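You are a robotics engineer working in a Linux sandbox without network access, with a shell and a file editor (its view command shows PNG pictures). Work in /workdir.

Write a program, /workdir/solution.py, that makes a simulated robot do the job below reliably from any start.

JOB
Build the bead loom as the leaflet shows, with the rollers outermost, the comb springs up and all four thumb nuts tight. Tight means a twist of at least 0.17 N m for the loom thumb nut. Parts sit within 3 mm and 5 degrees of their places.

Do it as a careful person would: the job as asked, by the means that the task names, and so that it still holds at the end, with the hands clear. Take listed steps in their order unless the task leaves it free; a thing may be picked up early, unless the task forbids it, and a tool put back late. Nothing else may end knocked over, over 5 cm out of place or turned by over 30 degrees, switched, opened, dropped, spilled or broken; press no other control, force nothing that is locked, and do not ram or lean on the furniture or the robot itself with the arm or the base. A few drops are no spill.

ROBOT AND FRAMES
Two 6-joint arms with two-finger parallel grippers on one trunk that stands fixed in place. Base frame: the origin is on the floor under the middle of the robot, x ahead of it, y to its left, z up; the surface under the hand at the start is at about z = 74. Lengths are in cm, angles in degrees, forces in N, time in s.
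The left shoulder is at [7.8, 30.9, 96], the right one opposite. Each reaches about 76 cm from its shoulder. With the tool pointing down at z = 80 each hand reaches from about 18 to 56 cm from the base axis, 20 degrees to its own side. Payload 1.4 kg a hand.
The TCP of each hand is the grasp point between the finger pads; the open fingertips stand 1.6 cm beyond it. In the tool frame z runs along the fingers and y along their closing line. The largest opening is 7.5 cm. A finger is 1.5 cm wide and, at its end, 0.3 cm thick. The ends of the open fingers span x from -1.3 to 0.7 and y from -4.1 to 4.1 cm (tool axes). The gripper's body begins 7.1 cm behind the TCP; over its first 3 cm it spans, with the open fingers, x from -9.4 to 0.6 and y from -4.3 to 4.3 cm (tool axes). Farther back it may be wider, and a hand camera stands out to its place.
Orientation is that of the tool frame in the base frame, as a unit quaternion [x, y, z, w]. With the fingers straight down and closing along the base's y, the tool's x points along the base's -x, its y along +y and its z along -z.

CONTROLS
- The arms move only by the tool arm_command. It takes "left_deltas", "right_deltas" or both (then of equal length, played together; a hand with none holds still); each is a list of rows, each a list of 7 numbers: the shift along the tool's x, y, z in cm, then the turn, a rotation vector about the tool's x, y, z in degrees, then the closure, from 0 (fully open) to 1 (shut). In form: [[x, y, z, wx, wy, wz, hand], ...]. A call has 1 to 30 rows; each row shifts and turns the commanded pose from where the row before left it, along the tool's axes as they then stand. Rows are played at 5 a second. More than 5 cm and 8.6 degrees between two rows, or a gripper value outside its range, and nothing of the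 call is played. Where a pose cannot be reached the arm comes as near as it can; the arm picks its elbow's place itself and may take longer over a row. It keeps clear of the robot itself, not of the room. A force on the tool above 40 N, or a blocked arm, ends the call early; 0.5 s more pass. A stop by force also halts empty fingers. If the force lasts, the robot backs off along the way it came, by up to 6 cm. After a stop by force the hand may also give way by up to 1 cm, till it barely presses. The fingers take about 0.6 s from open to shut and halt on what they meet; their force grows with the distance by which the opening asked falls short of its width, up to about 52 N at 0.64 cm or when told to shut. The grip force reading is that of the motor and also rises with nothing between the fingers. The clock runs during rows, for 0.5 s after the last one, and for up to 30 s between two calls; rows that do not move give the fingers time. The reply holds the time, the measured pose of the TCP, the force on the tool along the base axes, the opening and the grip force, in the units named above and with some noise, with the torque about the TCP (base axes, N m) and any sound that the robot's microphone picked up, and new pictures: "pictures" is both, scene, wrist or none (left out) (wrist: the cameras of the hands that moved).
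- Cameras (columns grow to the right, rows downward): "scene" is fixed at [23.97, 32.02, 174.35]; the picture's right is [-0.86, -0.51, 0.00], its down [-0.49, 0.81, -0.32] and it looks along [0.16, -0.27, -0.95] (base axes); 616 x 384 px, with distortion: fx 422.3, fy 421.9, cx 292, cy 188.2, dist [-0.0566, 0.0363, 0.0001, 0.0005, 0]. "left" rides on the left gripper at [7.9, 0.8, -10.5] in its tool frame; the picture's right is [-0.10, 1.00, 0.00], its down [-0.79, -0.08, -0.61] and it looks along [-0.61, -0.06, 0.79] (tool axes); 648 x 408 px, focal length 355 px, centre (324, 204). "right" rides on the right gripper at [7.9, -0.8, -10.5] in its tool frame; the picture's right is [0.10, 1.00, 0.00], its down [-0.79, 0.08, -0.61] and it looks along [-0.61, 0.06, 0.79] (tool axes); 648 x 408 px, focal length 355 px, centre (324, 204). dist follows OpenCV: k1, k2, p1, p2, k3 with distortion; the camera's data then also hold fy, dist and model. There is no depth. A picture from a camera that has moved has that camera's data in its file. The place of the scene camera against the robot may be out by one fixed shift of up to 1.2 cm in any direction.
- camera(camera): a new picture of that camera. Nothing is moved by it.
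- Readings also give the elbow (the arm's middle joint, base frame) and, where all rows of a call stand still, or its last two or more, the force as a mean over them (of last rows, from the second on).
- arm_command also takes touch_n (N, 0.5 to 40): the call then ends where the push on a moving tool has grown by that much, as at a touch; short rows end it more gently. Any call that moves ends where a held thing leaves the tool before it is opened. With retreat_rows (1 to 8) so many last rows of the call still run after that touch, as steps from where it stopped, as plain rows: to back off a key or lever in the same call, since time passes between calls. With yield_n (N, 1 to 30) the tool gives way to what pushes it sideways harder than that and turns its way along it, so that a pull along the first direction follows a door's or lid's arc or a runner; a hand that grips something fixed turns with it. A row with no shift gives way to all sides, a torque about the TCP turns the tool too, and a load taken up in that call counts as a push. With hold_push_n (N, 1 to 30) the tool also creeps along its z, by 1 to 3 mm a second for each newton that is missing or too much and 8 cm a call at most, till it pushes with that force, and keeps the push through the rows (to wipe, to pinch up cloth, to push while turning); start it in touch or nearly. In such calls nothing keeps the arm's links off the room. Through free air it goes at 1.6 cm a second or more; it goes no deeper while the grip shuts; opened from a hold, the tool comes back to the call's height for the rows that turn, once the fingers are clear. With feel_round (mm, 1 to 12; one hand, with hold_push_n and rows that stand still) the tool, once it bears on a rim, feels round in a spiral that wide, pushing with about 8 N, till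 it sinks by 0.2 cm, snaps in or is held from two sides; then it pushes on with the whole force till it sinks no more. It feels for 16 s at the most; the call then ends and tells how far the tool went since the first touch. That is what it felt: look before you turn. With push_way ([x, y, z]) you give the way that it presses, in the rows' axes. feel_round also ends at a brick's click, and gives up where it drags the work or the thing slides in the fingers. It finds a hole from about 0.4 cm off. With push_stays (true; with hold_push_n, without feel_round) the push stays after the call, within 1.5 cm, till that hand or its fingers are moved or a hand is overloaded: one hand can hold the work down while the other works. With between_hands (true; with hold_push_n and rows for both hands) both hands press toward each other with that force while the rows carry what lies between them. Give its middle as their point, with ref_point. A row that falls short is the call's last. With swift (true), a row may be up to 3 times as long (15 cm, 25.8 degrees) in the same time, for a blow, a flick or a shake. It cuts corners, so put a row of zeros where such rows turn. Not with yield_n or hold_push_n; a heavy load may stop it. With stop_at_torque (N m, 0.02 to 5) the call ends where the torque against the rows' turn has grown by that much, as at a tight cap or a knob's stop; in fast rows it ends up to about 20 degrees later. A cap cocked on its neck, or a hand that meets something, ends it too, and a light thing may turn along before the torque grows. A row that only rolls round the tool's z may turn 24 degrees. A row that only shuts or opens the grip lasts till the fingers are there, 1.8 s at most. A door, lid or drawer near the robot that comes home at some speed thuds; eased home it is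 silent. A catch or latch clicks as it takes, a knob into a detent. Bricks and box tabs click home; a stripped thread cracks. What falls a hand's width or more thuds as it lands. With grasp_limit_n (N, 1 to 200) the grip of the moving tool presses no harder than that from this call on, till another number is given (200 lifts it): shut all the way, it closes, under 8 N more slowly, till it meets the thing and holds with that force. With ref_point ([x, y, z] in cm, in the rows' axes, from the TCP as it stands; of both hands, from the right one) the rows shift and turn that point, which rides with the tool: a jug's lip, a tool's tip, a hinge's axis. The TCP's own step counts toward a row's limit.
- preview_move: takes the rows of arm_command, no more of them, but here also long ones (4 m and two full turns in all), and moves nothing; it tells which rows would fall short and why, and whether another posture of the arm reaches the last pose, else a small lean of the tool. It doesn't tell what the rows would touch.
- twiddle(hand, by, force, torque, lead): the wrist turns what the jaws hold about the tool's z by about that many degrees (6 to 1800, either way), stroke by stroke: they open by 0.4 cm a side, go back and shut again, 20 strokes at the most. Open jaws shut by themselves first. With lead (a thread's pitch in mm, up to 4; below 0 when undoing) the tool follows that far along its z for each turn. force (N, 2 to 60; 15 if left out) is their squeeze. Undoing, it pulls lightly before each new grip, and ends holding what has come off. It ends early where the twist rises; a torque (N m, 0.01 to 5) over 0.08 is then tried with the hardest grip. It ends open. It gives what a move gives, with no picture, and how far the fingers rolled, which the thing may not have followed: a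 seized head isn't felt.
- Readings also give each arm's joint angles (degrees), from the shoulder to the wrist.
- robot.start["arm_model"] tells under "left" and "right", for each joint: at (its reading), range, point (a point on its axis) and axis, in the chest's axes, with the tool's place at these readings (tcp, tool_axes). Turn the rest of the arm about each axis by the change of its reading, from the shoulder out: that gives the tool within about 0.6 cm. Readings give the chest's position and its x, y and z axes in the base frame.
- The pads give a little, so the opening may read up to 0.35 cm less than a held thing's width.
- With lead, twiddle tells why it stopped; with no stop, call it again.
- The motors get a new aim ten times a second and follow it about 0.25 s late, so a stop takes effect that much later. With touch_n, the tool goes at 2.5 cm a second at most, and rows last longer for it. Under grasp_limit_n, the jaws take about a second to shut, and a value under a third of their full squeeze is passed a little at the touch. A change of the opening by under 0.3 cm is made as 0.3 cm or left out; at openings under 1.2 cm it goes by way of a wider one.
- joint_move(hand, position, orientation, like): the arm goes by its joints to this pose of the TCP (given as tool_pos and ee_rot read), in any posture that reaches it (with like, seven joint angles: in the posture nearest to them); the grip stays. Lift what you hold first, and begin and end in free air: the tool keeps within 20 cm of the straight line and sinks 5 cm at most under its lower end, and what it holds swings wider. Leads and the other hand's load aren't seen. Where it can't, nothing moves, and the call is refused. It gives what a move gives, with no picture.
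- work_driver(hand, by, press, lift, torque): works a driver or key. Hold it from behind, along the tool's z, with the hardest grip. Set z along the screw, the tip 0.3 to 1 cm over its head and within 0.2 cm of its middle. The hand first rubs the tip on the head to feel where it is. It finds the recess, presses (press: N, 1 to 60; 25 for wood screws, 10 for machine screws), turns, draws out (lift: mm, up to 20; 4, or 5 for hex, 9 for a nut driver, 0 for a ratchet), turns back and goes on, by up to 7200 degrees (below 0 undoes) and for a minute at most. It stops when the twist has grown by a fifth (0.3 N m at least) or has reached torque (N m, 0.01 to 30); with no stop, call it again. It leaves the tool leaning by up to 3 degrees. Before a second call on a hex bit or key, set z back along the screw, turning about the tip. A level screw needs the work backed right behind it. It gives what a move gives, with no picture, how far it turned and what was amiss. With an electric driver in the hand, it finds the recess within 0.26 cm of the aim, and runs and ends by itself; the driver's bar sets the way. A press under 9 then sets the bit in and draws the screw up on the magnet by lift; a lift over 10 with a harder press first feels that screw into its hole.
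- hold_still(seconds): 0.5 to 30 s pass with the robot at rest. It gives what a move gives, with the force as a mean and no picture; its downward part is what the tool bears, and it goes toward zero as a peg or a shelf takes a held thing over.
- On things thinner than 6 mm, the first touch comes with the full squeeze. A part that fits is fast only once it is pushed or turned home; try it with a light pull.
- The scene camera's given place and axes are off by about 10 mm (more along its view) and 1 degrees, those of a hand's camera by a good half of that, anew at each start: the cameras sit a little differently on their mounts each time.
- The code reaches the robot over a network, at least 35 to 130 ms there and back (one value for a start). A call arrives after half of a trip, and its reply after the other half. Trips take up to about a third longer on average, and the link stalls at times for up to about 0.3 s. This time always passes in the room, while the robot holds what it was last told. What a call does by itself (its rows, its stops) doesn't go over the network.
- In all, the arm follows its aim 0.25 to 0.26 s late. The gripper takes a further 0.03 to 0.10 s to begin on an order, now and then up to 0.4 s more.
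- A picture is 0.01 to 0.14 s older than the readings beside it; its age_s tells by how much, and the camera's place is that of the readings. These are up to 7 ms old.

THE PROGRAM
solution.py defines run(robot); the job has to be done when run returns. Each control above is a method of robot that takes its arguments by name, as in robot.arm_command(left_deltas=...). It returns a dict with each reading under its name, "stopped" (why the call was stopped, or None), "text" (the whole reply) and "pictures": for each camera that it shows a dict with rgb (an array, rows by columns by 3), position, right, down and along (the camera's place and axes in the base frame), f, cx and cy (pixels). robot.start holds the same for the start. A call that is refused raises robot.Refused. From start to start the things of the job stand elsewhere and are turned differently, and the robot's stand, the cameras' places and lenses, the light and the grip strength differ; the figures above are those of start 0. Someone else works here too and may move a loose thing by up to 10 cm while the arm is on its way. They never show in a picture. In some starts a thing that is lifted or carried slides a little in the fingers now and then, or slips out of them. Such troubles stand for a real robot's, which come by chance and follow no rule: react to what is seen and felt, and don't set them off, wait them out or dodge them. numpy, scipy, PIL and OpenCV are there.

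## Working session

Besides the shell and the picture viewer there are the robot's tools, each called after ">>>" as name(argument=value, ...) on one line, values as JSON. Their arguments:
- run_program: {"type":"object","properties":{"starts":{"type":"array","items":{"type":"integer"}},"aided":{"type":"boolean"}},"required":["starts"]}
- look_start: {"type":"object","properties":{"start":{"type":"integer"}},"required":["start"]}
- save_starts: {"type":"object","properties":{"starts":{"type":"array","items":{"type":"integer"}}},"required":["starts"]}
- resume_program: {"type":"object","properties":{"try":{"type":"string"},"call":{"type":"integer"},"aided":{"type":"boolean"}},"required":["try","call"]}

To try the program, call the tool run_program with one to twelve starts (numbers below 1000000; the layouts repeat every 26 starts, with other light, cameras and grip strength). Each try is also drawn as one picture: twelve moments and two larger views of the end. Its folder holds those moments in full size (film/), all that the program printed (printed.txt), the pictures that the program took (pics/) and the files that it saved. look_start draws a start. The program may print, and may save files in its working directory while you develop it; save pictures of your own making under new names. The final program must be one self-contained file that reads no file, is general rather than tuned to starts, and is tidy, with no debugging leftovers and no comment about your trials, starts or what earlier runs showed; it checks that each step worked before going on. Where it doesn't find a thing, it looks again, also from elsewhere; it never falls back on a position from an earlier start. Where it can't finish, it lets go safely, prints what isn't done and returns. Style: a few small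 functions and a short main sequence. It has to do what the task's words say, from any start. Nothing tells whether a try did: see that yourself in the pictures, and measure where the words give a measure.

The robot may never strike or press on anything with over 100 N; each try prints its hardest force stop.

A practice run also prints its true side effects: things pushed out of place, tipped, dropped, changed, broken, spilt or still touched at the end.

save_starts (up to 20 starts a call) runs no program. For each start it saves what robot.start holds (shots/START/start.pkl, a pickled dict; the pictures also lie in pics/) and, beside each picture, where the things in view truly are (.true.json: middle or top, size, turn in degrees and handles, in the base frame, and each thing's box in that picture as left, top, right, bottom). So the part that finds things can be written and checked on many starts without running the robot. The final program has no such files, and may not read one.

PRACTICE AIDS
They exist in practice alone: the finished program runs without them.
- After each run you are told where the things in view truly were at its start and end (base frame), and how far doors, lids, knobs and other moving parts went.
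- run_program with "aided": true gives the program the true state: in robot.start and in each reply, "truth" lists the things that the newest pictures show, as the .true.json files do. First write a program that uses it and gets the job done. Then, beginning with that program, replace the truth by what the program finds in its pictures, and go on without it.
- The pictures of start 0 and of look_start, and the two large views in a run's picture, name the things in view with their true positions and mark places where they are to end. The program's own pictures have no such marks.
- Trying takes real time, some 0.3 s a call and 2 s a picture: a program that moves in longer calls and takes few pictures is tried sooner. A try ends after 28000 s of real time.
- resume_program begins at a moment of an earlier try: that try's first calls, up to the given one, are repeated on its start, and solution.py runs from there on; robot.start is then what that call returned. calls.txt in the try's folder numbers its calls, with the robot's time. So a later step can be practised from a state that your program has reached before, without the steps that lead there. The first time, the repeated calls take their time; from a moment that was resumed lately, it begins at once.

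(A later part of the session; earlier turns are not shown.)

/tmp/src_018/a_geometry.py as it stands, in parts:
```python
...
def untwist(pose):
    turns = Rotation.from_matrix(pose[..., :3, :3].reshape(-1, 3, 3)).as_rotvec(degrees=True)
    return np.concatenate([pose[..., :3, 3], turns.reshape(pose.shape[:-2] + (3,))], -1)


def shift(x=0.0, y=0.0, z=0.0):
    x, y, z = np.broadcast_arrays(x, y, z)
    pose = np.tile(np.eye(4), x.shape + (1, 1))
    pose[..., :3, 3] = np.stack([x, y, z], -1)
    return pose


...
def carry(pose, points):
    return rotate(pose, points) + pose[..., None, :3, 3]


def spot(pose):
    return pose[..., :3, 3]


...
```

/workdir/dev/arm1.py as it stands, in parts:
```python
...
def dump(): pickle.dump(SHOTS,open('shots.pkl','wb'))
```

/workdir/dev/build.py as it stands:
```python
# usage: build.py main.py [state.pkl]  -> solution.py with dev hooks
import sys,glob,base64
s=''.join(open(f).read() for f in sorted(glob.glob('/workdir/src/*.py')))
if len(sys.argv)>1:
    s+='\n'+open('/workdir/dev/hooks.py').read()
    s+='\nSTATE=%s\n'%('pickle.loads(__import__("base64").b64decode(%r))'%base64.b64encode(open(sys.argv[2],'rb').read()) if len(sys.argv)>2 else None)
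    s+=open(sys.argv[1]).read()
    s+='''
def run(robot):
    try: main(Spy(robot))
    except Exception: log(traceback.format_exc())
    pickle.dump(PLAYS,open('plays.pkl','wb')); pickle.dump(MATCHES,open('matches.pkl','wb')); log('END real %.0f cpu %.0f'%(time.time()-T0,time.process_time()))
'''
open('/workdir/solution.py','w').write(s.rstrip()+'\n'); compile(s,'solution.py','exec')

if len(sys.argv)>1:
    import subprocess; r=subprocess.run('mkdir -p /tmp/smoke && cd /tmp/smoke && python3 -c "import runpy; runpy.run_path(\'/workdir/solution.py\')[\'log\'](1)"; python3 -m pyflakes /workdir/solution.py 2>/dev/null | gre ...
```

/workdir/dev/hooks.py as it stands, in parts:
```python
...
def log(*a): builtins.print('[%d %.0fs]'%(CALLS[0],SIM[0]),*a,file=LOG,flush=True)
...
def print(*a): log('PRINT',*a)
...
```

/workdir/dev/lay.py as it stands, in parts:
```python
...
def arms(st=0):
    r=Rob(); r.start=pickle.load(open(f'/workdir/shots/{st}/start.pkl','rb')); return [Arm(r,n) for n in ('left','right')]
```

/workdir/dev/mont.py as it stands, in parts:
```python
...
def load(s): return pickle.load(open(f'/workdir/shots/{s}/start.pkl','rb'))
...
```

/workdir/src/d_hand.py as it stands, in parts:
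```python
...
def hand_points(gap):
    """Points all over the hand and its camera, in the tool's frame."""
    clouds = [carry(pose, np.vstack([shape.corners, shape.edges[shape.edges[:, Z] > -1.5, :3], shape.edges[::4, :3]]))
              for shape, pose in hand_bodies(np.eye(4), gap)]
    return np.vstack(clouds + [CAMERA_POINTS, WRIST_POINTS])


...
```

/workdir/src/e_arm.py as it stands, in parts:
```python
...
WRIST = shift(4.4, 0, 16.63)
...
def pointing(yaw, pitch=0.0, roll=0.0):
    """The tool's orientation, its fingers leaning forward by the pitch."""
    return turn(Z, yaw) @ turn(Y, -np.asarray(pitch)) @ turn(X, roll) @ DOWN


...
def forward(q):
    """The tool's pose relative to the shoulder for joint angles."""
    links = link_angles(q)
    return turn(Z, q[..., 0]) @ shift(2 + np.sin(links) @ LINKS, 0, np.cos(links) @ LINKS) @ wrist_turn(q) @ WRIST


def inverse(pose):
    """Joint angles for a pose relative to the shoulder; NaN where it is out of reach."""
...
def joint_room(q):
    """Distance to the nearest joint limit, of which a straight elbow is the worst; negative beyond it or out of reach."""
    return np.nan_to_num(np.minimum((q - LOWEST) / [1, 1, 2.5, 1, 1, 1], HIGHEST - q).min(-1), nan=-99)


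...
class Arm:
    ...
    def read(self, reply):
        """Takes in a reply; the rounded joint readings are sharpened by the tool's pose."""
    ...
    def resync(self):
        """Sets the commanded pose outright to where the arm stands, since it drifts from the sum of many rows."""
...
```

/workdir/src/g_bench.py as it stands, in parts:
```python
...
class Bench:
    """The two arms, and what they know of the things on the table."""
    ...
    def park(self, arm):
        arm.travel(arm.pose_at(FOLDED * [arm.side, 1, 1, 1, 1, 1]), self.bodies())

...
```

```bash
cd /workdir; ls runs | tail -12; cat dev/nl.sh dev/lg.sh dev/pp.py dev/sub.py dev/lib.py; grep -E "SCREW|TEXT|NUT |PRINT|stroke" runs/020_start0/log.txt | cut -c1-230 | tail -45
```

```text
019_start0
019_start19
019_start2
019_start4
020_start0
020_start10
020_start14
020_start19
020_start2
020_start25
020_start4
020_start5
# nl.sh RUN_startS head tail width
grep -E "PRINT|TEXT|SCREW|NUT |nutmiss|caught|fast|stroke|plan |CHECKPOINT|END|LOWER|Error" runs/$1/log.txt | grep -v "  v[0-9]" | awk '/thumb nut/{f=1} f' | sed -E "s/, 'tilt.*//; s/\{'centre': //; s/ +/ /g; s/\[ /[/g; s/ \]/]/g; s/([^0-9])0\./\1./g; s/'yaw': //" | sed -n "$2,$3p" | sed -E "s/went \[[^]]* ([^] ]+)\]/went \1/; s/ F \[[^]]*\]//; s/SCREW stop /S /" | cut -c1-${4:-150}
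# lg.sh run from to [filter]
awk -v a=$2 -v b=$3 '{n=substr($1,2)+0; if(n>=a&&n<=b)print}' /workdir/runs/$1/log.txt | grep -v "stops so far: [0-9]*'\]" | grep -E "${4:-.}" | sed -E 's/ +/ /g; s/\[ /[/g; s/ \]/]/g; s/^\[([0-9]+) [0-9]+s\]/\1/; s/([ [-])0\./\1./g' | cut -c1-${W:-150}
import pickle,sys,numpy as np
np.set_printoptions(precision=1,suppress=True,linewidth=200)
P=pickle.load(open('/workdir/runs/%s/plays.pkl'%sys.argv[1],'rb'))
for p in P:
    if int(sys.argv[2])<=p[0]<=int(sys.argv[3]):
        r=p[9]; n=p[1]; print(p[0],p[8],len(p[4]),'t%.1f'%p[6],'cmd',p[4][-1],'mot',p[5],'tcp',r[n+'_tool_pos'],'F',p[7],'gap',r[n+'_finger_gap'],(r['stopped'] or '')[:20])
        if len(sys.argv)>4: print(p[4])
def sub(p,*pairs):
    p='/workdir/'+p; s=open(p).read()
    for a,b in pairs:
        assert s.count(a)==1,(p,a,s.count(a))
        s=s.replace(a,b)
    open(p,'w').write(s)
def between(p,a,b):
    s=open('/workdir/'+p).read(); i=s.index(a); return s[i:s.index(b,i)] if b else s[i:]
import glob,pickle,sys,os,json,time
for _f in sorted(glob.glob('/workdir/src/*.py')): exec(compile(open(_f).read(),_f,'exec'))
np.set_printoptions(precision=2,suppress=True,linewidth=200)
def campose(pic):
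    T=np.eye(4); T[:3]=np.c_[pic['right'],pic['down'],pic['along'],pic['position']]; return T
def overlay(view,rgb,items,sc=2,crop=None,hand=False):
    im=cv2.resize(rgb[:,:,::-1].copy(),None,fx=sc,fy=sc,interpolation=cv2.INTER_CUBIC)
    def dots(px,col):
        for u,v in px:
            if abs(u)<3000 and abs(v)<3000: cv2.circle(im,(int(((u+.5)*sc-.5)*16),int(((v+.5)*sc-.5)*16)),12,col,-1,cv2.LINE_AA,4)
    for i,(sh,T) in enumerate(items):
        idx,o=view.visible_edges(sh,T,[b for j,b in enumerate(items) if j!=i]); px=view.project(carry(T,sh.edges[idx,:3])); dots(px[o],(0,255,255)); dots(px[~o],(255,255,0))
    if hand:
        for sh,T in view.hand: dots(view.project(carry(T,sh.edges[:,:3])),(255,0,255))
    im=im[::-1,::-1].copy()
    if crop is not None: im=im[crop[1]*sc:crop[3]*sc,crop[0]*sc:crop[2]*sc]
    return im
def montage(ims,cols,name='a'):
    H=max(i.shape[0] for i in ims);W=max(i.shape[1] for i in ims)
    ims=[cv2.copyMakeBorder(i,0,H-i.shape[0],0,W-i.shape[1],0) for i in ims]
    while len(ims)%cols: ims.append(ims[0]*0)
    cv2.imwrite(f'/workdir/view/{name}.png',np.vstack([np.hstack(ims[i:i+cols]) for i in range(0,len(ims),cols)]))
def loadview(d,n):
    v=pickle.load(open(f'{d}/v{n:03d}.pkl','rb')); pic=dict(v['pic']); pic['rgb']=cv2.imdecode(pic['rgb'],1)
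    return View(pic,v['eye'],hand_bodies(v['tool'],v['gap']),v['mat']),pic['rgb']
def shown(d,n,sc=2,crop=None,plain=False,hand=False):
    view,rgb=loadview(d,n); M=pickle.load(open(d+'/matches.pkl','rb'))
    items=[(globals().get(m[1],BASE),m[3]) for m in M if m[0]==n]
    return overlay(view,rgb,[] if plain else items[-4:],sc,crop,hand)
[262 522s]   NUT [-0.01 -0.03  0.57  0.05 -0.31] truth {'centre': [51.7, 19.6, 83.2], 'yaw': -14.0, 'tilt': 0, 'foot_top_z': [82.5, 83.9]}
[266 532s]   SCREW stop False of 210 went [ -0.08  -0.09  -0.05   0.2    0.22 150.  ] T [-0.07 -0.05  0.09] F [ 4.5 -2.1  2.6] gap 2.27 grip 10.1 lag [ 0.41 -1.08  1.24  0.8   0.86 -0.78]
[270 539s]   v69 NUT n76 e0.99 c0.94 at [51.08 21.15 83.16] d [ 0.01 -0.01 -0.06] [-0.18  0.02  0.02]
[270 539s]   NUT [ 0.   -0.05  0.51 -0.12 -0.28] truth {'centre': [51.8, 19.6, 83.1], 'yaw': 136.0, 'tilt': 0, 'foot_top_z': [82.4, 83.8]}
[273 548s]   SCREW stop False of 210 went [ -0.05   0.05  -0.08   0.18  -0.2  150.39] T [-0.07 -0.04  0.05] F [ 1.4 -0.8  0.1] gap 2.27 grip 9.6 lag [ 0.37 -1.08  1.15  1.01  0.55 -1.14]
[276 554s]   v70 NUT n76 e0.95 c0.95 at [51.07 21.14 83.11] d [ 0.   -0.   -0.05] [-0.23 -0.01 -0.  ]
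[276 554s]   NUT [ 0.   -0.05  0.46 -0.35 -0.28] truth {'centre': [51.8, 19.6, 83.0], 'yaw': -73.0, 'tilt': 0, 'foot_top_z': [82.3, 83.7]}
[279 563s]   SCREW stop False of 210 went [ -0.04   0.01  -0.06  -0.11   0.03 150.02] T [-0.03 -0.04  0.08] F [ 3.5 -0.7  2.1] gap 2.27 grip 10.7 lag [ 0.33 -0.85  0.76  1.28  0.72 -0.72]
[282 570s]   v71 NUT n76 e0.97 c0.94 at [51.09 21.19 83.05] d [-0.   -0.01 -0.06] [-0.07 -0.08  0.  ]
[282 570s]   NUT [ 0.   -0.05  0.4  -0.42 -0.36] truth {'centre': [51.7, 19.6, 83.0], 'yaw': 77.0, 'tilt': 0, 'foot_top_z': [82.3, 83.7]}
[286 580s]   SCREW stop False of 210 went [  0.01  -0.14  -0.06  -0.24   0.66 149.98] T [-0.08  0.02  0.05] F [ 3.5 -1.6  2. ] gap 2.27 grip 10.7 lag [ 0.31 -0.97  1.01  1.15  1.18 -0.64]
[290 587s]   v72 NUT n76 e0.96 c0.95 at [51.05 21.12 83.  ] d [ 0.   -0.01 -0.05] [0.01 0.1  0.01]
[290 587s]   NUT [ 0.   -0.06  0.35 -0.4  -0.26] truth {'centre': [51.8, 19.6, 82.9], 'yaw': -132.0, 'tilt': 0, 'foot_top_z': [82.2, 83.6]}
[295 598s]   SCREW stop False of 210 went [  0.06   0.03  -0.06   0.17  -0.12 150.36] T [-0.07 -0.04  0.02] F [ 4.3 -1.2  1.6] gap 2.27 grip 12.8 lag [ 0.34 -1.36  1.73  0.71  0.59 -1.08]
[298 605s]   v73 NUT n76 e0.97 c0.96 at [51.07 21.12 82.94] d [-0.    0.   -0.06] [-0.13  0.08 -0.01]
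[298 605s]   NUT [ 0.   -0.06  0.29 -0.53 -0.16] truth {'centre': [51.8, 19.6, 82.9], 'yaw': 19.0, 'tilt': 0, 'foot_top_z': [82.2, 83.6]}
[302 614s]   SCREW stop False of 210 went [  0.04  -0.09  -0.09  -0.12   0.18 150.24] T [-0.08 -0.02  0.08] F [ 2.4 -0.5 -0.2] gap 2.27 grip 10.1 lag [ 0.4  -1.13  1.24  1.12  0.83 -1.  ]
[306 621s]   v74 NUT n76 e0.97 c0.95 at [51.06 21.11 82.85] d [ 0.   -0.01 -0.09] [ 0.03 -0.03  0.02]
[306 621s]   NUT [ 0.01 -0.07  0.2  -0.51 -0.2 ] truth {'centre': [51.8, 19.6, 82.8], 'yaw': 168.0, 'tilt': 0, 'foot_top_z': [82.1, 83.5]}
[311 632s]   SCREW stop False of 210 went [  0.03   0.04  -0.05  -0.01  -0.18 150.06] T [-0.07 -0.01  0.07] F [ 4.3 -1.8  2.7] gap 2.27 grip 10.1 lag [ 0.35 -1.09  1.23  1.02  0.54 -0.78]
[314 639s]   v75 NUT n76 e0.97 c0.98 at [51.08 21.1  82.85] d [-0.01  0.   -0.01] [-0.05 -0.03  0.  ]
[314 639s]   NUT [ 0.   -0.06  0.2  -0.56 -0.22] truth {'centre': [51.8, 19.6, 82.8], 'yaw': -41.0, 'tilt': 0, 'foot_top_z': [82.1, 83.5]}
[318 649s]   SCREW stop False of 210 went [  0.01  -0.11  -0.09  -0.08   0.3  150.18] T [-0.09 -0.02  0.11] F [ 5.  -2.5  2.7] gap 2.27 grip 10.4 lag [ 0.39 -1.11  1.2   1.07  0.92 -0.94]
[322 656s]   v76 NUT n76 e0.99 c0.96 at [51.09 21.11 82.78] d [-0.01 -0.   -0.07] [-0.03 -0.05 -0.  ]
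[322 656s]   NUT [-0.   -0.07  0.13 -0.59 -0.27] truth {'centre': [51.8, 19.6, 82.7], 'yaw': 109.0, 'tilt': 0, 'foot_top_z': [82.0, 83.4]}
[327 667s]   SCREW stop False of 210 went [ -0.11  -0.02  -0.21   0.36   0.2  150.66] T [-0.04 -0.01  0.12] F [ 1.8 -1.7  1.4] gap 2.34 grip 10.7 lag [ 0.36 -1.21  1.12  1.03  0.83 -1.38]
[330 673s]   v77 NUT n76 e0.96 c0.97 at [51.07 21.1  82.78] d [ 0.01  0.   -0.  ] [-0.03  0.11 -0.02]
[330 673s]   NUT [ 0.   -0.06  0.13 -0.61 -0.16] truth {'centre': [51.8, 19.6, 82.7], 'yaw': 66.0, 'tilt': 0, 'foot_top_z': [82.0, 83.4]}
[333 684s]   SCREW stop False of 210 went [  0.16   0.55  -0.19  -0.08  -1.14 150.85] T [-0.01 -0.02  0.13] F [ 4.8 -1.4  1.3] gap 2.34 grip 11.8 lag [ 0.03 -1.2   1.06  1.48 -0.03 -1.25]
[337 691s]   v78 NUT n76 e0.95 c1.00 at [51.05 21.03 82.76] d [-0.   -0.   -0.02] [ 0.06 -0.08  0.  ]
[337 691s]   NUT [-0.   -0.07  0.11 -0.56 -0.25] truth {'centre': [51.8, 19.6, 82.7], 'yaw': 54.0, 'tilt': 0, 'foot_top_z': [82.0, 83.4]}
[341 701s]   SCREW stop False of 210 went [ -0.09   0.03  -0.25   0.68  -0.14 150.8 ] T [ 0.02 -0.01  0.14] F [ 2.8 -2.1 -0.2] gap 2.31 grip 9.0 lag [ 0.39 -1.51  1.57  0.71  0.58 -1.58]
[343 707s] PRINT thumb nut: the thumb nut does not get tight
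[348 717s]   stroke left lean 8 27 [[ -10.8    49.86   64.44   65.23    8.87   89.51]
[351 725s]   v80 NUT n76 e0.95 c0.98 at [51.06 21.15 82.79] d [-0.02  0.    0.03] [0.16 0.06 0.01]
[351 725s]   NUT [-0.02 -0.06  0.14 -0.39 -0.2 ] truth {'centre': [51.8, 19.6, 82.7], 'yaw': 52.0, 'tilt': 0, 'foot_top_z': [82.0, 83.4]}
[353 729s]   v81 NUT n76 e0.88 c0.99 at [51.01 21.11 82.75] d [ 0.01 -0.01 -0.04] [-0.17  0.51  0.01]
[353 729s]   NUT [-0.01 -0.07  0.1  -0.53  0.32] truth {'centre': [51.8, 19.6, 82.7], 'yaw': 52.0, 'tilt': 0, 'foot_top_z': [82.0, 83.4]}
[358 739s] TEXT arm_command stopped in row 9 (left hand): the torque grew by the amount asked; the commanded pose is now the measured one ['stopped in row 9 (left hand): the torque grew by the amount asked; the commanded pose is n
[358 739s]   SCREW stop True of 195 went [  -0.27    0.15   -0.25   -0.38    0.73 -108.16] T [-0.01  0.03 -0.08] F [1.5 0.9 0.5] gap 2.34 grip 12.1 lag [-0.05 -0.38 -0.22 -0.05  0.    0.05]
[362 744s]   v82 NUT n76 e1.00 c0.99 at [51.23 20.95 82.85] d [ 0.17 -0.03  0.1 ] [-0.21  1.09  0.01]
[362 744s]   NUT [ 0.16 -0.11  0.2  -0.67  1.43] truth {'centre': [52.0, 19.6, 82.7], 'yaw': 52.0, 'tilt': 2, 'foot_top_z': [81.9, 83.5]}
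[367 759s]   SCREW stop False of 16 went [  0.01   0.21  -0.08  -0.03   0.28 -13.09] T [0.07 0.03 0.49] F [-3.8  0.6  1.9] gap 2.2 grip 51.9 lag [-0.21  1.98 -0.44 -1.72 -0.85 -3.56]
[370 763s]   v83 NUT n76 e0.91 c0.98 at [51.07 21.17 82.71] d [-0.17  0.03 -0.14] [-0.   -0.49  0.02]
[370 763s]   NUT [-0.01 -0.07  0.06 -0.7   0.94] truth {'centre': [51.8, 19.6, 82.7], 'yaw': 49.0, 'tilt': 0, 'foot_top_z': [82.0, 83.4]}
```

```bash
cd /workdir; cat runs/0{1[5-9],20}_*/log.txt | grep TEXT | sed -E 's/^\[[0-9]+ [0-9]+s\] //; s/[0-9]+(\.[0-9]+)?/N/g; s/left|right/S/g' | cut -c1-330 | sort | uniq -c | sort -rn | head -20; grep -n "body" runs/020_start2/log.txt | head -3 | cut -c1-500
python3 - <<'E'
import pickle,glob,numpy as np
np.set_printoptions(precision=1,suppress=True,linewidth=200)
for f in sorted(glob.glob('runs/01[5-9]_*/plays.pkl')+glob.glob('runs/020_*/plays.pkl')):
    P=pickle.load(open(f,'rb')); out=[]
    for n,s in (('left',-1),('right',1)):
        Q=[p for p in P if p[1]==n]
        if Q:
            p=max(Q,key=lambda p:s*p[5][0]); out.append('%s %s tcp %s'%(n[0],p[5],np.array(p[9][n+'_tool_pos'])))
    print(f[5:17],*out)
E
```

```text
    211 TEXT arm_command None ['stops so far: N']
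     15 TEXT arm_command None ["S hand out of reach, approached as far as the arm can: row N (row N: the arm would meet the robot's body; short by N cm and N degrees)"]
      8 TEXT arm_command stopped in row N (S hand): the torque grew by the amount asked; the commanded pose is now the measured one ['stopped in row N (S hand): the torque grew by the amount asked; the commanded pose is now the measured one']
      5 TEXT arm_command None ['the S forearm leant on something, up to N N']
      3 TEXT joint_move None ['stops so far: N']
      3 TEXT arm_command stopped in row N (S hand): the held thing S the tool; the commanded pose is now the measured one ['stopped in row N (S hand): the held thing S the tool; the commanded pose is now the measured one']
      3 TEXT arm_command stopped in row N (S hand): the arm was blocked; the commanded pose is now the measured one ['the S forearm leant on something, up to N N', 'stopped in row N (S hand): the arm was blocked; the commanded pose is now the measured one']
      2 TEXT arm_command stopped in row N (S hand): the arm was blocked; the commanded pose is now the measured one ['stops so far: N', 'stopped in row N (S hand): the arm was blocked; the commanded pose is now the measured one']
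      2 TEXT arm_command None ['heard: thud']
      2 TEXT arm_command None ['S hand out of reach, approached as far as the arm can: row N (row N: joint N at its end (N is at the shoulder); short by N cm and N degrees)']
      1 TEXT arm_command stopped in row N (S hand): the force on the tool passed its limit at N N (the readings are from after the stop); the commanded pose is now the measured one ['the S forearm leant on something, up to N N', 'stopped in row N (S hand): the force on the tool passed its limit at N N (the readings are from after the st
      1 TEXT arm_command stopped in row N (S hand): the force on the tool passed its limit at N N (the readings are from after the stop); the commanded pose is now the measured one ['stopped in row N (S hand): the force on the tool passed its limit at N N (the readings are from after the stop); the commanded pose is now the measured one
      1 TEXT arm_command None ['heard: thud, thud']
202:[150 342s] TEXT arm_command None ["left hand out of reach, approached as far as the arm can: row 3 (row 3: the arm would meet the robot's body; short by 0.3 cm and 0.0 degrees)"]
211:[157 363s] TEXT arm_command None ["left hand out of reach, approached as far as the arm can: row 30 (row 30: the arm would meet the robot's body; short by 0.5 cm and 0.0 degrees)"]
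212:[158 364s] TEXT arm_command None ["left hand out of reach, approached as far as the arm can: row 1 (row 1: the arm would meet the robot's body; short by 1.6 cm and 0.0 degrees)"]
015_start1/p l [-11.8  39.8  77.   36.5   0.    0.8] tcp [55.3 19.7 87.2] r [11.8 40.  77.2 37.  -0.  -0.9] tcp [ 54.9 -19.7  86.8]
015_start5/p l [-11.9  39.6  77.1  36.8   0.1   0.8] tcp [55.1 19.6 87.2] r [11.7 40.2 77.  37.   0.3 -0.7] tcp [ 55.  -19.7  86.7]
017_start0/p l [-58.7  71.9  42.2  44.1  31.3  56.9] tcp [ 41.1 -17.1  77. ] r [ 50.9  30.   65.5  70.9  -7.  -27.5] tcp [32.5  2.6 98.1]
017_start16/ l [-53.6  38.5 109.2  35.4   5.  -35.2] tcp [28.   6.8 75.6] r [ 59.1  22.6  76.2  67.5  -7.1 -28.3] tcp [26.1  3.6 98.1]
017_start19/ l [-44.6  -0.5 104.7  62.6   8.   31.8] tcp [26.6  9.7 97.8] r [ 53.1  33.7  58.8  72.9  -6.8 -27.1] tcp [32.2  4.9 98.5]
017_start4/p l [-45.   66.   41.9  34.5  28.9  34.6] tcp [ 54.4 -10.1  84.3] r [50.4 49.3 71.7 35.1  3.3  9.8] tcp [38.9 10.1 82. ]
018_start0/p l [-44.8  37.3  82.6  43.5  -0.6   2.4] tcp [37.6 -1.9 85.7] r [ 51.7  26.8  70.3  69.2  -7.  -27.7] tcp [31.3  2.1 98.1]
018_start19/ l [-50.8  34.5 118.   22.8  12.4 -97.2] tcp [34.9  7.1 76.2] r [ 65.9  54.3  80.7  38.3 -18.2  92.7] tcp [34.   9.8 76.7]
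018_start2/p l [-62.5   8.9 102.1  58.3   8.8  46.8] tcp [20.6  0.8 94.4] r [ 53.7   0.6 103.   62.6  -7.7 -31.4] tcp [23.5 -6.1 98.1]
018_start4/p l [-47.3  55.3  71.4  44.7  -4.  -43.5] tcp [39.5 -3.5 76.7] r [ 54.6  62.   63.5   2.6 -38.  -44.2] tcp [49.7 18.  82.8]
019_start0/p l [-46.   47.9  74.   58.1  -0.2 -10.2] tcp [35.2  0.9 81.8] r [53.3 49.6 68.6 67.4 -8.  69.3] tcp [36.7  0.4 83.8]
019_start19/ l [-50.4  38.   95.6  43.1  -2.7 -91.9] tcp [35.4  0.2 80.1] r [ 54.8  32.9  60.4  72.1  -7.  -27.6] tcp [31.1  5.5 98.4]
019_start2/p l [-62.3  62.8  59.7  56.4  -1.8  96.2] tcp [ 25.1 -16.8  76.1] r [ 54.    0.6 103.   62.5  -8.  -31.8] tcp [23.4 -6.  98.1]
019_start4/p l [-58.7  61.   52.5  42.1   1.1   3.6] tcp [ 35.  -17.8  80.8] r [ 45.   24.1  74.2  67.3  -7.3 -28.1] tcp [34.4 -1.6 98.2]
020_start0/p l [-45.2  -0.9 104.8  62.6   8.4  32.2] tcp [26.4  9.6 98. ] r [ 52.1  27.7  68.6  69.6  -7.1 -28.3] tcp [31.4  2.7 98.3]
020_start10/ l [-45.   -0.8 104.3  62.9   8.4  32.1] tcp [26.6  9.6 98.1] r [ 57.   37.1  53.5  75.1  -7.  -27.4] tcp [30.4  7.5 98.5]
020_start14/ l [-59.6  51.3  70.3  58.9  -4.9 -94.8] tcp [32.2 -8.8 80.4] r [ 50.7  27.1  69.1  69.6  -7.  -28.4] tcp [32.   1.9 98.4]
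020_start19/ l [-49.   45.8  81.5  49.2  -2.4  -0.1] tcp [32.5 -1.5 80.1] r [ 54.6  32.9  60.3  72.1  -7.1 -27.6] tcp [31.2  5.5 98.4]
020_start2/p l [-72.6  67.9  30.4  86.9  -3.4 -99.8] tcp [ 24.1 -16.9  84.1] r [ 54.4   0.3 103.5  62.4  -8.1 -32.2] tcp [23.2 -6.  98. ]
020_start25/ l [-45.8  44.2  89.4  35.4 -17.6 -54.9] tcp [35.9 -2.9 78. ] r [ 56.   44.   41.6  79.8  -6.6 -27.4] tcp [32.   8.7 98.5]
020_start4/p l [-45.   -0.7 104.6  62.4   8.3  32.4] tcp [26.6  9.5 98. ] r [ 45.4  24.2  73.6  68.1  -7.2 -28.4] tcp [34.1 -1.5 98.3]
020_start5/p l [-56.5  35.   91.8  53.5   0.4 -99.5] tcp [32.3 -1.7 83.7] r [ 64.2  14.   87.7  64.8  -7.1 -29.3] tcp [21.4  2.  98.1]
```

```bash
cd /workdir; grep -n -E "leant|body|blocked|thud" runs/0{1[5-9],20}_*/log.txt | sed -E 's/runs.//; s/.log.txt:[0-9]+//; s/TEXT arm_command//; s/hand out of reach, approached as far as the arm can//; s/the commanded pose is now the measured one//g' | cut -c1-170; python3 dev/pp.py 020_start2 146 160 | cut -c1-190
```

```text
017_start4:[235 426s]  stopped in row 3 (left hand): the arm was blocked;  ['stops so far: 1', 'stopped in row 3 (left hand): the arm was blocked; ']
017_start4:[235 426s] TROUBLE in lower stopped in row 3 (left hand): the arm was blocked; 
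017_start4:[235 426s] TROUBLE in put stopped in row 3 (left hand): the arm was blocked; 
017_start4:[235 426s] PRINT cheek: stopped in row 3 (left hand): the arm was blocked; 
017_start4:[450 757s]  stopped in row 3 (left hand): the arm was blocked;  ['stops so far: 2', 'stopped in row 3 (left hand): the arm was blocked; ']
017_start4:[450 757s] TROUBLE in lower stopped in row 3 (left hand): the arm was blocked; 
017_start4:[450 757s] TROUBLE in put stopped in row 3 (left hand): the arm was blocked; 
017_start4:[450 757s] PRINT cheek: stopped in row 3 (left hand): the arm was blocked; 
018_start0:[261 475s]  None ['the right forearm leant on something, up to 10 N']
018_start0:[263 477s]  None ['the right forearm leant on something, up to 9 N']
018_start0:[265 479s]  stopped in row 4 (right hand): the arm was blocked;  ['the right forearm leant on something, up to 15 N', 'stopped in row 4 (right hand): the arm w
018_start0:[265 479s] TROUBLE in take stopped in row 4 (right hand): the arm was blocked; 
018_start0:[265 479s] PRINT cap: stopped in row 4 (right hand): the arm was blocked; 
018_start0:[267 482s]  stopped in row 6 (right hand): the arm was blocked;  ['the right forearm leant on something, up to 12 N', 'stopped in row 6 (right hand): the arm w
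018_start0:[267 482s] TROUBLE in recover stopped in row 6 (right hand): the arm was blocked; 
018_start0:[267 482s] PRINT cap: stopped in row 6 (right hand): the arm was blocked; 
018_start0:[269 484s]  stopped in row 7 (right hand): the force on the tool passed its limit at 40 N (the readings are from after the stop);  ['the right forearm leant on
018_start0:[277 501s]  None ['the right forearm leant on something, up to 6 N']
018_start0:[279 504s]  None ['the right forearm leant on something, up to 13 N']
018_start0:[284 510s]  None ['the right forearm leant on something, up to 9 N']
018_start0:[288 516s]  stopped in row 9 (right hand): the arm was blocked;  ['the right forearm leant on something, up to 16 N', 'stopped in row 9 (right hand): the arm w
018_start0:[288 516s] TROUBLE in put stopped in row 9 (right hand): the arm was blocked; 
018_start0:[288 516s] PRINT cap: stopped in row 9 (right hand): the arm was blocked; 
018_start2:[746 1068s]  None ['heard: thud']
018_start2:[748 1074s]  None ['heard: thud, thud']
019_start19:[240 461s]  None ['heard: thud']
019_start2:[223 415s]  None ["left : row 1 (row 1: the arm would meet the robot's body; short by 1.6 cm and 3.0 degrees)"]
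019_start2:[224 416s]  None ["left : row 2 (row 2: the arm would meet the robot's body; short by 0.4 cm and 0.0 degrees)"]
020_start2:[150 342s]  None ["left : row 3 (row 3: the arm would meet the robot's body; short by 0.3 cm and 0.0 degrees)"]
020_start2:[157 363s]  None ["left : row 30 (row 30: the arm would meet the robot's body; short by 0.5 cm and 0.0 degrees)"]
020_start2:[158 364s]  None ["left : row 1 (row 1: the arm would meet the robot's body; short by 1.6 cm and 0.0 degrees)"]
020_start2:[160 368s]  None ["left : row 10 (row 10: the arm would meet the robot's body; short by 0.5 cm and 0.0 degrees)"]
020_start2:[167 376s]  None ["left : row 2 (row 2: the arm would meet the robot's body; short by 0.8 cm and 1.0 degrees)"]
020_start2:[168 376s]  None ["left : row 1 (row 1: the arm would meet the robot's body; short by 1.3 cm and 2.0 degrees)"]
020_start2:[170 378s]  None ["left : row 1 (row 1: the arm would meet the robot's body; short by 3.9 cm and 3.0 degrees)"]
020_start2:[171 379s]  None ["left : row 1 (row 1: the arm would meet the robot's body; short by 4.8 cm and 4.0 degrees)"]
020_start2:[172 380s]  None ["left : row 1 (row 1: the arm would meet the robot's body; short by 2.5 cm and 2.0 degrees)"]
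020_start2:[173 380s]  None ["left : row 1 (row 1: the arm would meet the robot's body; short by 2.8 cm and 2.0 degrees)"]
020_start2:[174 381s]  None ["left : row 1 (row 1: the arm would meet the robot's body; short by 2.9 cm and 2.0 degrees)"]
020_start2:[175 382s]  None ["left : row 1 (row 1: the arm would meet the robot's body; short by 3.0 cm and 3.0 degrees)"]
020_start2:[190 412s]  None ["left : row 1 (row 1: the arm would meet the robot's body; short by 1.2 cm and 2.0 degrees)"]
146 follow 18 t329.7 cmd [-30.4  -9.7 128.4  36.5  -3.1  -1.9] mot [-30.7  -9.7 128.3  37.8  -2.9  -2.1] tcp [29.34, 15.37, 91.79] F [-0.4, 0.0, 0.5] gap 3.74 
147 rest 2 t330.7 cmd [-30.6 -10.1 128.1  37.3  -2.3  -1.6] mot [-30.7  -9.7 128.3  37.8  -2.9  -2.1] tcp [29.34, 15.35, 91.81] F [0.8, 0.4, 0.3] gap 3.74 
148 set_gap 4 t334.1 cmd [-30.7 -10.1 128.   37.3  -2.4  -1.7] mot [-30.7  -9.7 128.3  37.8  -2.8  -2.1] tcp [29.35, 15.36, 91.81] F [0.7, 0.0, 0.4] gap 3.74 
150 follow 28 t341.9 cmd [-72.3  58.9  60.8  60.2  -1.6 -98.8] mot [-72.4  56.5  56.8  65.9  -1.4 -98.7] tcp [24.79, -16.37, 82.26] F [-0.7, -1.0, 1.4] gap 3.74 
151 set_gap 4 t343.6 cmd [-72.4  56.1  56.6  65.4  -0.8 -98.1] mot [-72.4  56.3  53.   69.   -1.3 -98.6] tcp [25.08, -16.9, 84.12] F [-0.5, 0.5, -0.7] gap 3.74 
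152 follow 6 t345.4 cmd [-72.4  57.3  42.9  79.1  -1.4 -98.6] mot [-72.3  56.4  36.5  83.5  -1.4 -98.8] tcp [25.24, -17.33, 91.3] F [-0.9, 0.3, 1.1] gap 3.74 
154 follow 24 t352.4 cmd [-41.4   3.3 106.9  52.   -2.5  -1.3] mot [-41.4   3.7 106.7  53.3  -2.7  -1.6] tcp [29.04, 8.82, 95.14] F [0.0, -1.4, -0.2] gap 3.74 
155 rest 2 t353.3 cmd [-41.3   3.3 106.5  52.8  -2.1  -1.2] mot [-41.4   3.7 106.7  53.3  -2.7  -1.6] tcp [29.04, 8.83, 95.15] F [-0.5, 0.4, -0.3] gap 3.74 
156 set_gap 4 t356.7 cmd [-41.3   3.3 106.5  52.8  -2.2  -1.2] mot [-41.4   3.7 106.6  53.3  -2.7  -1.6] tcp [29.05, 8.82, 95.17] F [0.7, -0.5, 0.3] gap 3.74 
158 follow 28 t364.0 cmd [-72.3  58.9  60.8  60.2  -1.6 -98.8] mot [-72.4  56.   57.5  65.2  -1.5 -98.9] tcp [24.87, -16.47, 82.39] F [0.0, -0.1, 1.3] gap 3.74 
159 rest 2 t365.0 cmd [-72.3  55.6  57.2  64.6  -0.9 -98.4] mot [-72.3  55.8  54.7  67.5  -1.4 -98.9] tcp [25.08, -16.86, 83.84] F [0.1, 0.3, -1.8] gap 3.74 
160 follow 16 t367.8 cmd [-72.4  61.5  60.9  57.5  -2.7 -97.9] mot [-72.3  56.8  56.   65.3  -1.9 -98.8] tcp [24.97, -16.95, 82.42] F [-0.3, -1.2, 0.1] gap 3.74 
```

```bash
cd /workdir; cat > dev/m9.py <<'E'
def main(robot):
    b=Bench(robot)
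    for a in b.arms: a.resync()
    for a in b.arms: b.park(a)
    for a in b.arms:
        a.resync(); out=[]
        for j2,j3 in [(0,100),(15,95),(30,60),(30,110),(45,50),(45,90),(60,45),(60,65),(72,42)]:
            row=[]
            for sw in (54,58,62,66,70,74,78):
                q=np.array([-a.side*sw,j2,j3,min(84,193.76-j2-j3-15),0,0.])
                path=np.linspace(a.command,q,8); steps=untwist(inv(forward(path[:-1]))@forward(path[1:]))
                r=robot.r.preview_move(**{a.name+'_deltas':[[*map(float,s),0.] for s in steps]})
                row.append('B' if 'body' in r['text'] else 'x' if 'short' in r['text'] and 'row' in r['text'] else '.')
                if (j2,sw) in((60,74),(0,54)): log(r['text'][:400])
            log(a.name,j2,j3,''.join(row))
E
python3 dev/build.py dev/m9.py
```

```text
(no output)
```

>>> run_program(starts=[2])

```text
start 2: the program ran to its end; ended at 19 s after 132 calls; force stops 0; side effects: none; picture: runs/021_start2/film.png
truly, at the start (base frame, cm): loom base middle [40.2, 0.0, 75.1], turned -90.0 degrees; loom cheek middle [36.0, 32.7, 78.5], turned -112.0 degrees; saddle cap middle [53.5, 17.1, 74.7], turned 37.0 degrees; loom cheek middle [41.1, 30.7, 78.5], turned 68.0 degrees; saddle cap middle [54.1, 5.4, 74.7], turned -92.0 degrees; loom cheek middle [46.2, 28.6, 78.5], turned -112.0 degrees; saddle cap middle [54.8, -5.8, 74.7], turned -88.0 degrees; loom cheek middle [51.3, 26.6, 78.5], turned -112.0 degrees; saddle cap middle [55.0, -20.3, 74.7], turned -76.0 degrees; warp roller middle [35.2, -23.8, 75.9], turned -90.0 degrees; comb bar middle [43.3, -42.7, 75.2], turned -44.0 degrees; warp roller middle [54.2, -39.6, 75.2], turned 148.0 degrees; comb bar middle [29.6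, -44.0, 75.2], turned -67.0 degrees; loom thumb nut middle [48.3, -23.8, 74.7], turned 96.0 degrees; loom thumb nut middle [25.5, -16.3, 74.7], turned -149.0 degrees; loom thumb nut middle [55.8, -29.5, 74.7], turned -120.0 degrees
truly, at the end (base frame, cm): loom base middle [40.2, 0.0, 75.1], turned -90.0 degrees; loom cheek middle [36.0, 32.7, 78.5], turned -112.0 degrees; saddle cap middle [53.5, 17.1, 74.7], turned 37.0 degrees; loom cheek middle [41.1, 30.7, 78.5], turned 68.0 degrees; saddle cap middle [54.1, 5.4, 74.7], turned -92.0 degrees; loom cheek middle [46.2, 28.6, 78.5], turned -112.0 degrees; saddle cap middle [54.8, -5.8, 74.7], turned -88.0 degrees; loom cheek middle [51.3, 26.6, 78.5], turned -112.0 degrees; saddle cap middle [55.0, -20.3, 74.7], turned -76.0 degrees; warp roller middle [35.2, -23.8, 75.9], turned -90.0 degrees; comb bar middle [43.3, -42.7, 75.2], turned -44.0 degrees; warp roller middle [54.2, -39.6, 75.2], turned 148.0 degrees; comb bar middle [29.6, -44.0, 75.2], turned -67.0 degrees; loom thumb nut middle [48.3, -23.8, 74.7], turned 96.0 degrees; loom thumb nut middle [51.0, -34.5, 74.7], turned 140.0 degrees; loom thumb nut middle [25.5, -16.3, 74.7], turned -149.0 degrees
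```

```bash
cd /workdir; cut -c1-300 runs/021_start2/log.txt | head -40
```

```text
[5 12s] every row is in reach
[5 12s] left 0 100 .......
[5 12s] left 15 95 .......
[5 12s] left 30 60 .......
[5 12s] left 30 110 ..BBBBB
[5 12s] left 45 50 .......
[5 12s] left 45 90 ...BBBB
[5 12s] left hand would fall short: row 7 (row 7: the arm would meet the robot's body; short by 2.4 cm and 3.0 degrees; no clear posture reaches the last pose from here)
[5 12s] left 60 45 .....BB
[5 12s] left hand would fall short: row 7 (row 7: the arm would meet the robot's body; short by 5.6 cm and 7.0 degrees; no clear posture reaches the last pose from here)
[5 12s] left 60 65 ....BBB
[5 12s] left 72 42 .....BB
[6 16s] every row is in reach
[6 16s] right 0 100 .......
[6 16s] right 15 95 .......
[6 16s] right 30 60 .......
[6 16s] right 30 110 ..BBBBB
[6 16s] right 45 50 .......
[6 16s] right 45 90 ...BBBB
[6 16s] right hand would fall short: row 7 (row 7: the arm would meet the robot's body; short by 2.5 cm and 3.0 degrees; no clear posture reaches the last pose from here)
[6 16s] right 60 45 .....BB
[6 16s] right hand would fall short: row 7 (row 7: the arm would meet the robot's body; short by 5.4 cm and 7.0 degrees; no clear posture reaches the last pose from here)
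[6 16s] right 60 65 ....BBB
[6 16s] right 72 42 .....BB
[6 16s] END real 44 cpu 1
```

```bash
cd /workdir; cat > dev/m9.py <<'E'
def main(robot):
    b=Bench(robot); R=[]
    for a in b.arms: a.resync()
    for a in b.arms: b.park(a)
    a=b.arms[1]; a.resync()
    def ok(T):
        q=inverse(inv(a.shoulder)@T)
        if joint_room(q)<0: return None
        path=np.linspace(a.command,q,4); steps=untwist(inv(forward(path[:-1]))@forward(path[1:]))
        t=robot.r.preview_move(right_deltas=[[*map(float,s),0.5] for s in steps])['text']
        return not ('body' in t and 'row 3' in t)
    for y,z,yaw,pitch in itertools.product((-45,-30,-16,0,14),(76,86),(-90,0,90),(-15,0,25)):
        def pose(x): return shift(x,y,z)@pointing(np.degrees(np.arctan2(y+30,x-6))+yaw,pitch)
        xs=[x for x in np.arange(10,36,.5) if joint_room(inverse(inv(a.shoulder)@pose(x)))>0]
        if not xs: continue
        if ok(pose(xs[0])): R.append((y,z,yaw,pitch,xs[0],0,pose(xs[0]))); continue
        lo,hi=0,len(xs)-1
        while hi-lo>1:
            m=(lo+hi)//2
            if ok(pose(xs[m])): hi=m
            else: lo=m
        R.append((y,z,yaw,pitch,xs[hi],1,pose(xs[hi])))
    pickle.dump(R,open('R.pkl','wb'))
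E
python3 dev/build.py dev/m9.py
```

```text
(no output)
```

>>> run_program(starts=[2])

```text
start 2: the program ran to its end; ended at 41 s after 547 calls; force stops 0; side effects: none; picture: runs/022_start2/film.png
truly, at the start (base frame, cm): loom base middle [40.2, 0.0, 75.1], turned -90.0 degrees; loom cheek middle [36.0, 32.7, 78.5], turned -112.0 degrees; saddle cap middle [53.5, 17.1, 74.7], turned 37.0 degrees; loom cheek middle [41.1, 30.7, 78.5], turned 68.0 degrees; saddle cap middle [54.1, 5.4, 74.7], turned -92.0 degrees; loom cheek middle [46.2, 28.6, 78.5], turned -112.0 degrees; saddle cap middle [54.8, -5.8, 74.7], turned -88.0 degrees; loom cheek middle [51.3, 26.6, 78.5], turned -112.0 degrees; saddle cap middle [55.0, -20.3, 74.7], turned -76.0 degrees; warp roller middle [35.2, -23.8, 75.9], turned -90.0 degrees; comb bar middle [43.3, -42.7, 75.2], turned -44.0 degrees; warp roller middle [54.2, -39.6, 75.2], turned 148.0 degrees; comb bar middle [29.6, -44.0, 75.2], turned -67.0 degrees; loom thumb nut middle [48.3, -23.8, 74.7], turned 96.0 degrees; loom thumb nut middle [25.5, -16.3, 74.7], turned -149.0 degrees; loom thumb nut middle [55.8, -29.5, 74.7], turned -120.0 degrees
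truly, at the end (base frame, cm): loom base middle [40.2, 0.0, 75.1], turned -90.0 degrees; loom cheek middle [36.0, 32.7, 78.5], turned -112.0 degrees; saddle cap middle [53.5, 17.1, 74.7], turned 37.0 degrees; loom cheek middle [41.1, 30.7, 78.5], turned 68.0 degrees; saddle cap middle [54.1, 5.4, 74.7], turned -92.0 degrees; loom cheek middle [46.2, 28.6, 78.5], turned -112.0 degrees; saddle cap middle [54.8, -5.8, 74.7], turned -88.0 degrees; loom cheek middle [51.3, 26.6, 78.5], turned -112.0 degrees; saddle cap middle [55.0, -20.3, 74.7], turned -76.0 degrees; warp roller middle [35.2, -23.8, 75.9], turned -90.0 degrees; comb bar middle [43.3, -42.7, 75.2], turned -44.0 degrees; warp roller middle [54.2, -39.6, 75.2], turned 148.0 degrees; comb bar middle [29.6, -44.0, 75.2], turned -67.0 degrees; loom thumb nut middle [48.3, -23.8, 74.7], turned 96.0 degrees; loom thumb nut middle [51.0, -34.5, 74.7], turned 140.0 degrees; loom thumb nut middle [25.5, -16.3, 74.7], turned -149.0 degrees
```

```bash
cd /workdir; python3 - <<'E'
exec(open('dev/lib.py').read())
R=pickle.load(open('runs/022_start2/R.pkl','rb'))
P=hand_points(3.75)
print(len(R),sum(r[5] for r in R))
for y,z,yaw,pitch,x,hit,T in R:
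    c=carry(T,P); w=spot(T@inv(WRIST))
    if hit or c[:,0].min()<9: print(y,z,yaw,pitch,'x',x,'HIT' if hit else 'free','wrist',w.round(0),'minx',c[c[:,0].argmin()].round(0))
E
```

```text
88 80
-45 76 -90 -15 x 23.5 HIT wrist [ 18. -51.  91.] minx [ 11. -52.  90.]
-45 76 -90 0 x 23.5 HIT wrist [ 21. -48.  93.] minx [ 14. -49.  93.]
-45 76 -90 25 x 23.5 HIT wrist [ 25. -43.  93.] minx [ 16. -46.  86.]
-45 76 0 -15 x 10.0 free wrist [ 12. -53.  91.] minx [  5. -52.  92.]
-45 76 0 0 x 16.0 HIT wrist [ 18. -49.  93.] minx [  8. -38.  89.]
-45 76 0 25 x 29.5 HIT wrist [ 27. -43.  93.] minx [ 16. -39.  83.]
-45 76 90 -15 x 20.0 HIT wrist [ 26. -39.  91.] minx [ 13. -48.  87.]
-45 76 90 0 x 21.5 HIT wrist [ 25. -42.  93.] minx [ 13. -51.  89.]
-45 76 90 25 x 23.5 HIT wrist [ 22. -47.  93.] minx [ 12. -55.  83.]
-45 86 -90 -15 x 21.0 HIT wrist [ 15. -51. 101.] minx [  8. -51. 100.]
-45 86 -90 0 x 20.5 HIT wrist [ 17. -48. 103.] minx [ 10. -48. 103.]
-45 86 -90 25 x 20.5 HIT wrist [ 23. -43. 103.] minx [ 13. -46.  96.]
-45 86 0 -15 x 13.5 HIT wrist [ 17. -53. 101.] minx [  8. -39.  97.]
-45 86 0 0 x 13.5 HIT wrist [ 15. -49. 103.] minx [  7. -37.  99.]
-45 86 0 25 x 20.5 HIT wrist [ 18. -43. 103.] minx [  9. -36.  93.]
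-45 86 90 -15 x 20.0 HIT wrist [ 26. -39. 101.] minx [ 13. -48.  97.]
-45 86 90 0 x 20.0 HIT wrist [ 23. -42. 103.] minx [ 11. -50.  99.]
-45 86 90 25 x 19.5 HIT wrist [ 17. -47. 103.] minx [  7. -53.  93.]
-30 76 -90 -15 x 23.0 HIT wrist [ 23. -39.  91.] minx [ 16. -39.  91.]
-30 76 -90 0 x 23.0 HIT wrist [ 23. -34.  93.] minx [ 16. -34.  93.]
-30 76 -90 25 x 23.0 HIT wrist [ 23. -27.  93.] minx [ 16. -27.  93.]
-30 76 0 -15 x 17.0 HIT wrist [ 26. -30.  91.] minx [  9. -32.  87.]
-30 76 0 0 x 21.0 HIT wrist [ 25. -30.  93.] minx [ 11. -32.  89.]
-30 76 0 25 x 31.0 HIT wrist [ 28. -30.  93.] minx [ 16. -32.  83.]
-30 76 90 -15 x 23.0 HIT wrist [ 23. -21.  91.] minx [ 16. -21.  91.]
-30 76 90 0 x 23.0 HIT wrist [ 23. -26.  93.] minx [ 16. -26.  93.]
-30 76 90 25 x 23.0 HIT wrist [ 23. -33.  93.] minx [ 16. -33.  93.]
-30 86 -90 -15 x 21.0 HIT wrist [ 21. -39. 101.] minx [ 14. -39. 101.]
-30 86 -90 0 x 10.0 free wrist [ 10. -34. 103.] minx [  3. -34. 103.]
-30 86 -90 25 x 21.0 HIT wrist [ 21. -27. 103.] minx [ 14. -27. 103.]
-30 86 0 -15 x 19.5 HIT wrist [ 28. -30. 101.] minx [ 12. -32.  97.]
-30 86 0 0 x 10.0 free wrist [ 14. -30. 103.] minx [ -0. -32.  99.]
-30 86 0 25 x 17.0 free wrist [ 14. -30. 103.] minx [  2. -32.  93.]
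-30 86 90 -15 x 21.0 HIT wrist [ 21. -21. 101.] minx [ 14. -21. 101.]
-30 86 90 0 x 10.0 free wrist [ 10. -26. 103.] minx [  3. -26. 103.]
-30 86 90 25 x 21.0 HIT wrist [ 21. -33. 103.] minx [ 14. -33. 103.]
-16 76 -90 -15 x 20.5 HIT wrist [ 26. -22.  91.] minx [ 14. -12.  87.]
-16 76 -90 0 x 21.5 HIT wrist [ 24. -19.  93.] minx [ 13. -10.  89.]
-16 76 -90 25 x 26.5 HIT wrist [ 25. -13.  93.] minx [16. -5. 83.]
-16 76 0 -15 x 20.5 HIT wrist [ 27. -10.  91.] minx [ 13. -19.  87.]
-16 76 0 0 x 21.5 HIT wrist [ 25. -13.  93.] minx [ 12. -21.  89.]
-16 76 0 25 x 29.0 HIT wrist [ 26. -18.  93.] minx [ 15. -22.  83.]
-16 76 90 -15 x 10.0 free wrist [  2. -14.  91.] minx [ -5. -15.  89.]
-16 76 90 0 x 10.0 free wrist [  6. -15.  93.] minx [ -1. -16.  93.]
-16 76 90 25 x 25.0 HIT wrist [ 27. -18.  93.] minx [ 18. -14.  86.]
-16 86 -90 -15 x 20.0 HIT wrist [ 26. -22. 101.] minx [ 13. -12.  97.]
-16 86 -90 0 x 20.0 HIT wrist [ 23. -19. 103.] minx [ 11. -10.  99.]
-16 86 -90 25 x 20.0 HIT wrist [ 18. -14. 103.] minx [ 8. -7. 93.]
-16 86 0 -15 x 20.0 HIT wrist [ 26. -10. 101.] minx [ 13. -20.  97.]
-16 86 0 0 x 20.0 HIT wrist [ 23. -13. 103.] minx [ 11. -22.  99.]
-16 86 0 25 x 10.0 free wrist [  9. -19. 103.] minx [  2. -19. 102.]
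-16 86 90 -15 x 21.0 HIT wrist [ 15. -10. 101.] minx [  8. -10. 100.]
-16 86 90 0 x 20.5 HIT wrist [ 17. -13. 103.] minx [ 10. -13. 103.]
-16 86 90 25 x 20.5 HIT wrist [ 23. -18. 103.] minx [ 13. -15.  96.]
0 76 -90 -15 x 18.0 HIT wrist [26. -3. 91.] minx [10.  1. 87.]
0 76 -90 0 x 19.5 HIT wrist [24. -2. 93.] minx [ 9.  2. 89.]
0 76 -90 25 x 29.0 HIT wrist [27.  2. 93.] minx [16.  7. 83.]
0 76 0 -15 x 21.5 HIT wrist [25.  8. 91.] minx [16. -6. 87.]
0 76 0 0 x 22.5 HIT wrist [25.  4. 93.] minx [15. -8. 89.]
0 76 0 25 x 24.0 HIT wrist [22. -3. 93.] minx [ 14. -11.  83.]
0 76 90 -15 x 29.0 HIT wrist [22.  5. 91.] minx [15.  4. 90.]
0 76 90 0 x 27.5 HIT wrist [24.  3. 93.] minx [17.  1. 93.]
0 76 90 25 x 25.0 HIT wrist [28. -2. 93.] minx [17. -0. 84.]
0 86 -90 -15 x 19.0 HIT wrist [ 27.  -3. 101.] minx [11.  1. 97.]
0 86 -90 0 x 18.5 HIT wrist [ 23.  -2. 103.] minx [ 8.  2. 99.]
0 86 -90 25 x 18.5 HIT wrist [ 16.   1. 103.] minx [ 4.  3. 93.]
0 86 0 -15 x 20.5 HIT wrist [ 24.   8. 101.] minx [15. -6. 97.]
0 86 0 0 x 20.5 HIT wrist [ 22.   4. 103.] minx [14. -8. 99.]
0 86 0 25 x 20.5 HIT wrist [ 19.  -3. 103.] minx [ 12. -12.  93.]
0 86 90 -15 x 20.0 HIT wrist [ 12.   4. 101.] minx [ 5.  4. 99.]
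0 86 90 0 x 19.5 HIT wrist [ 15.   2. 103.] minx [  8.   2. 103.]
0 86 90 25 x 19.5 HIT wrist [ 22.  -1. 103.] minx [12. -1. 94.]
14 76 -90 -15 x 17.5 HIT wrist [26. 12. 91.] minx [10. 14. 87.]
14 76 -90 0 x 18.5 HIT wrist [23. 13. 93.] minx [ 8. 14. 89.]
14 76 -90 25 x 30.0 HIT wrist [27. 15. 93.] minx [16. 19. 83.]
14 76 0 0 x 23.0 HIT wrist [25. 18. 93.] minx [17.  5. 89.]
14 76 0 25 x 23.5 HIT wrist [22. 11. 93.] minx [15. 11. 92.]
14 76 90 -15 x 29.0 HIT wrist [21. 18. 91.] minx [15. 18. 89.]
14 76 90 0 x 27.5 HIT wrist [24. 16. 93.] minx [17. 16. 93.]
14 76 90 25 x 24.5 HIT wrist [27. 13. 93.] minx [17. 12. 84.]
14 86 -90 -15 x 19.0 HIT wrist [ 27.  12. 101.] minx [11. 14. 97.]
14 86 -90 0 x 18.5 HIT wrist [ 23.  13. 103.] minx [ 8. 14. 99.]
14 86 -90 25 x 18.0 HIT wrist [ 15.  15. 103.] minx [ 3. 16. 93.]
14 86 0 0 x 21.0 HIT wrist [ 22.  18. 103.] minx [ 15.  18. 103.]
14 86 0 25 x 21.0 HIT wrist [ 20.  11. 103.] minx [ 13.  11. 102.]
14 86 90 -15 x 19.5 HIT wrist [ 11.  17. 101.] minx [ 5. 16. 99.]
14 86 90 0 x 19.0 HIT wrist [ 15.  15. 103.] minx [  8.  15. 103.]
14 86 90 25 x 19.0 HIT wrist [ 22.  13. 103.] minx [12. 12. 94.]
```

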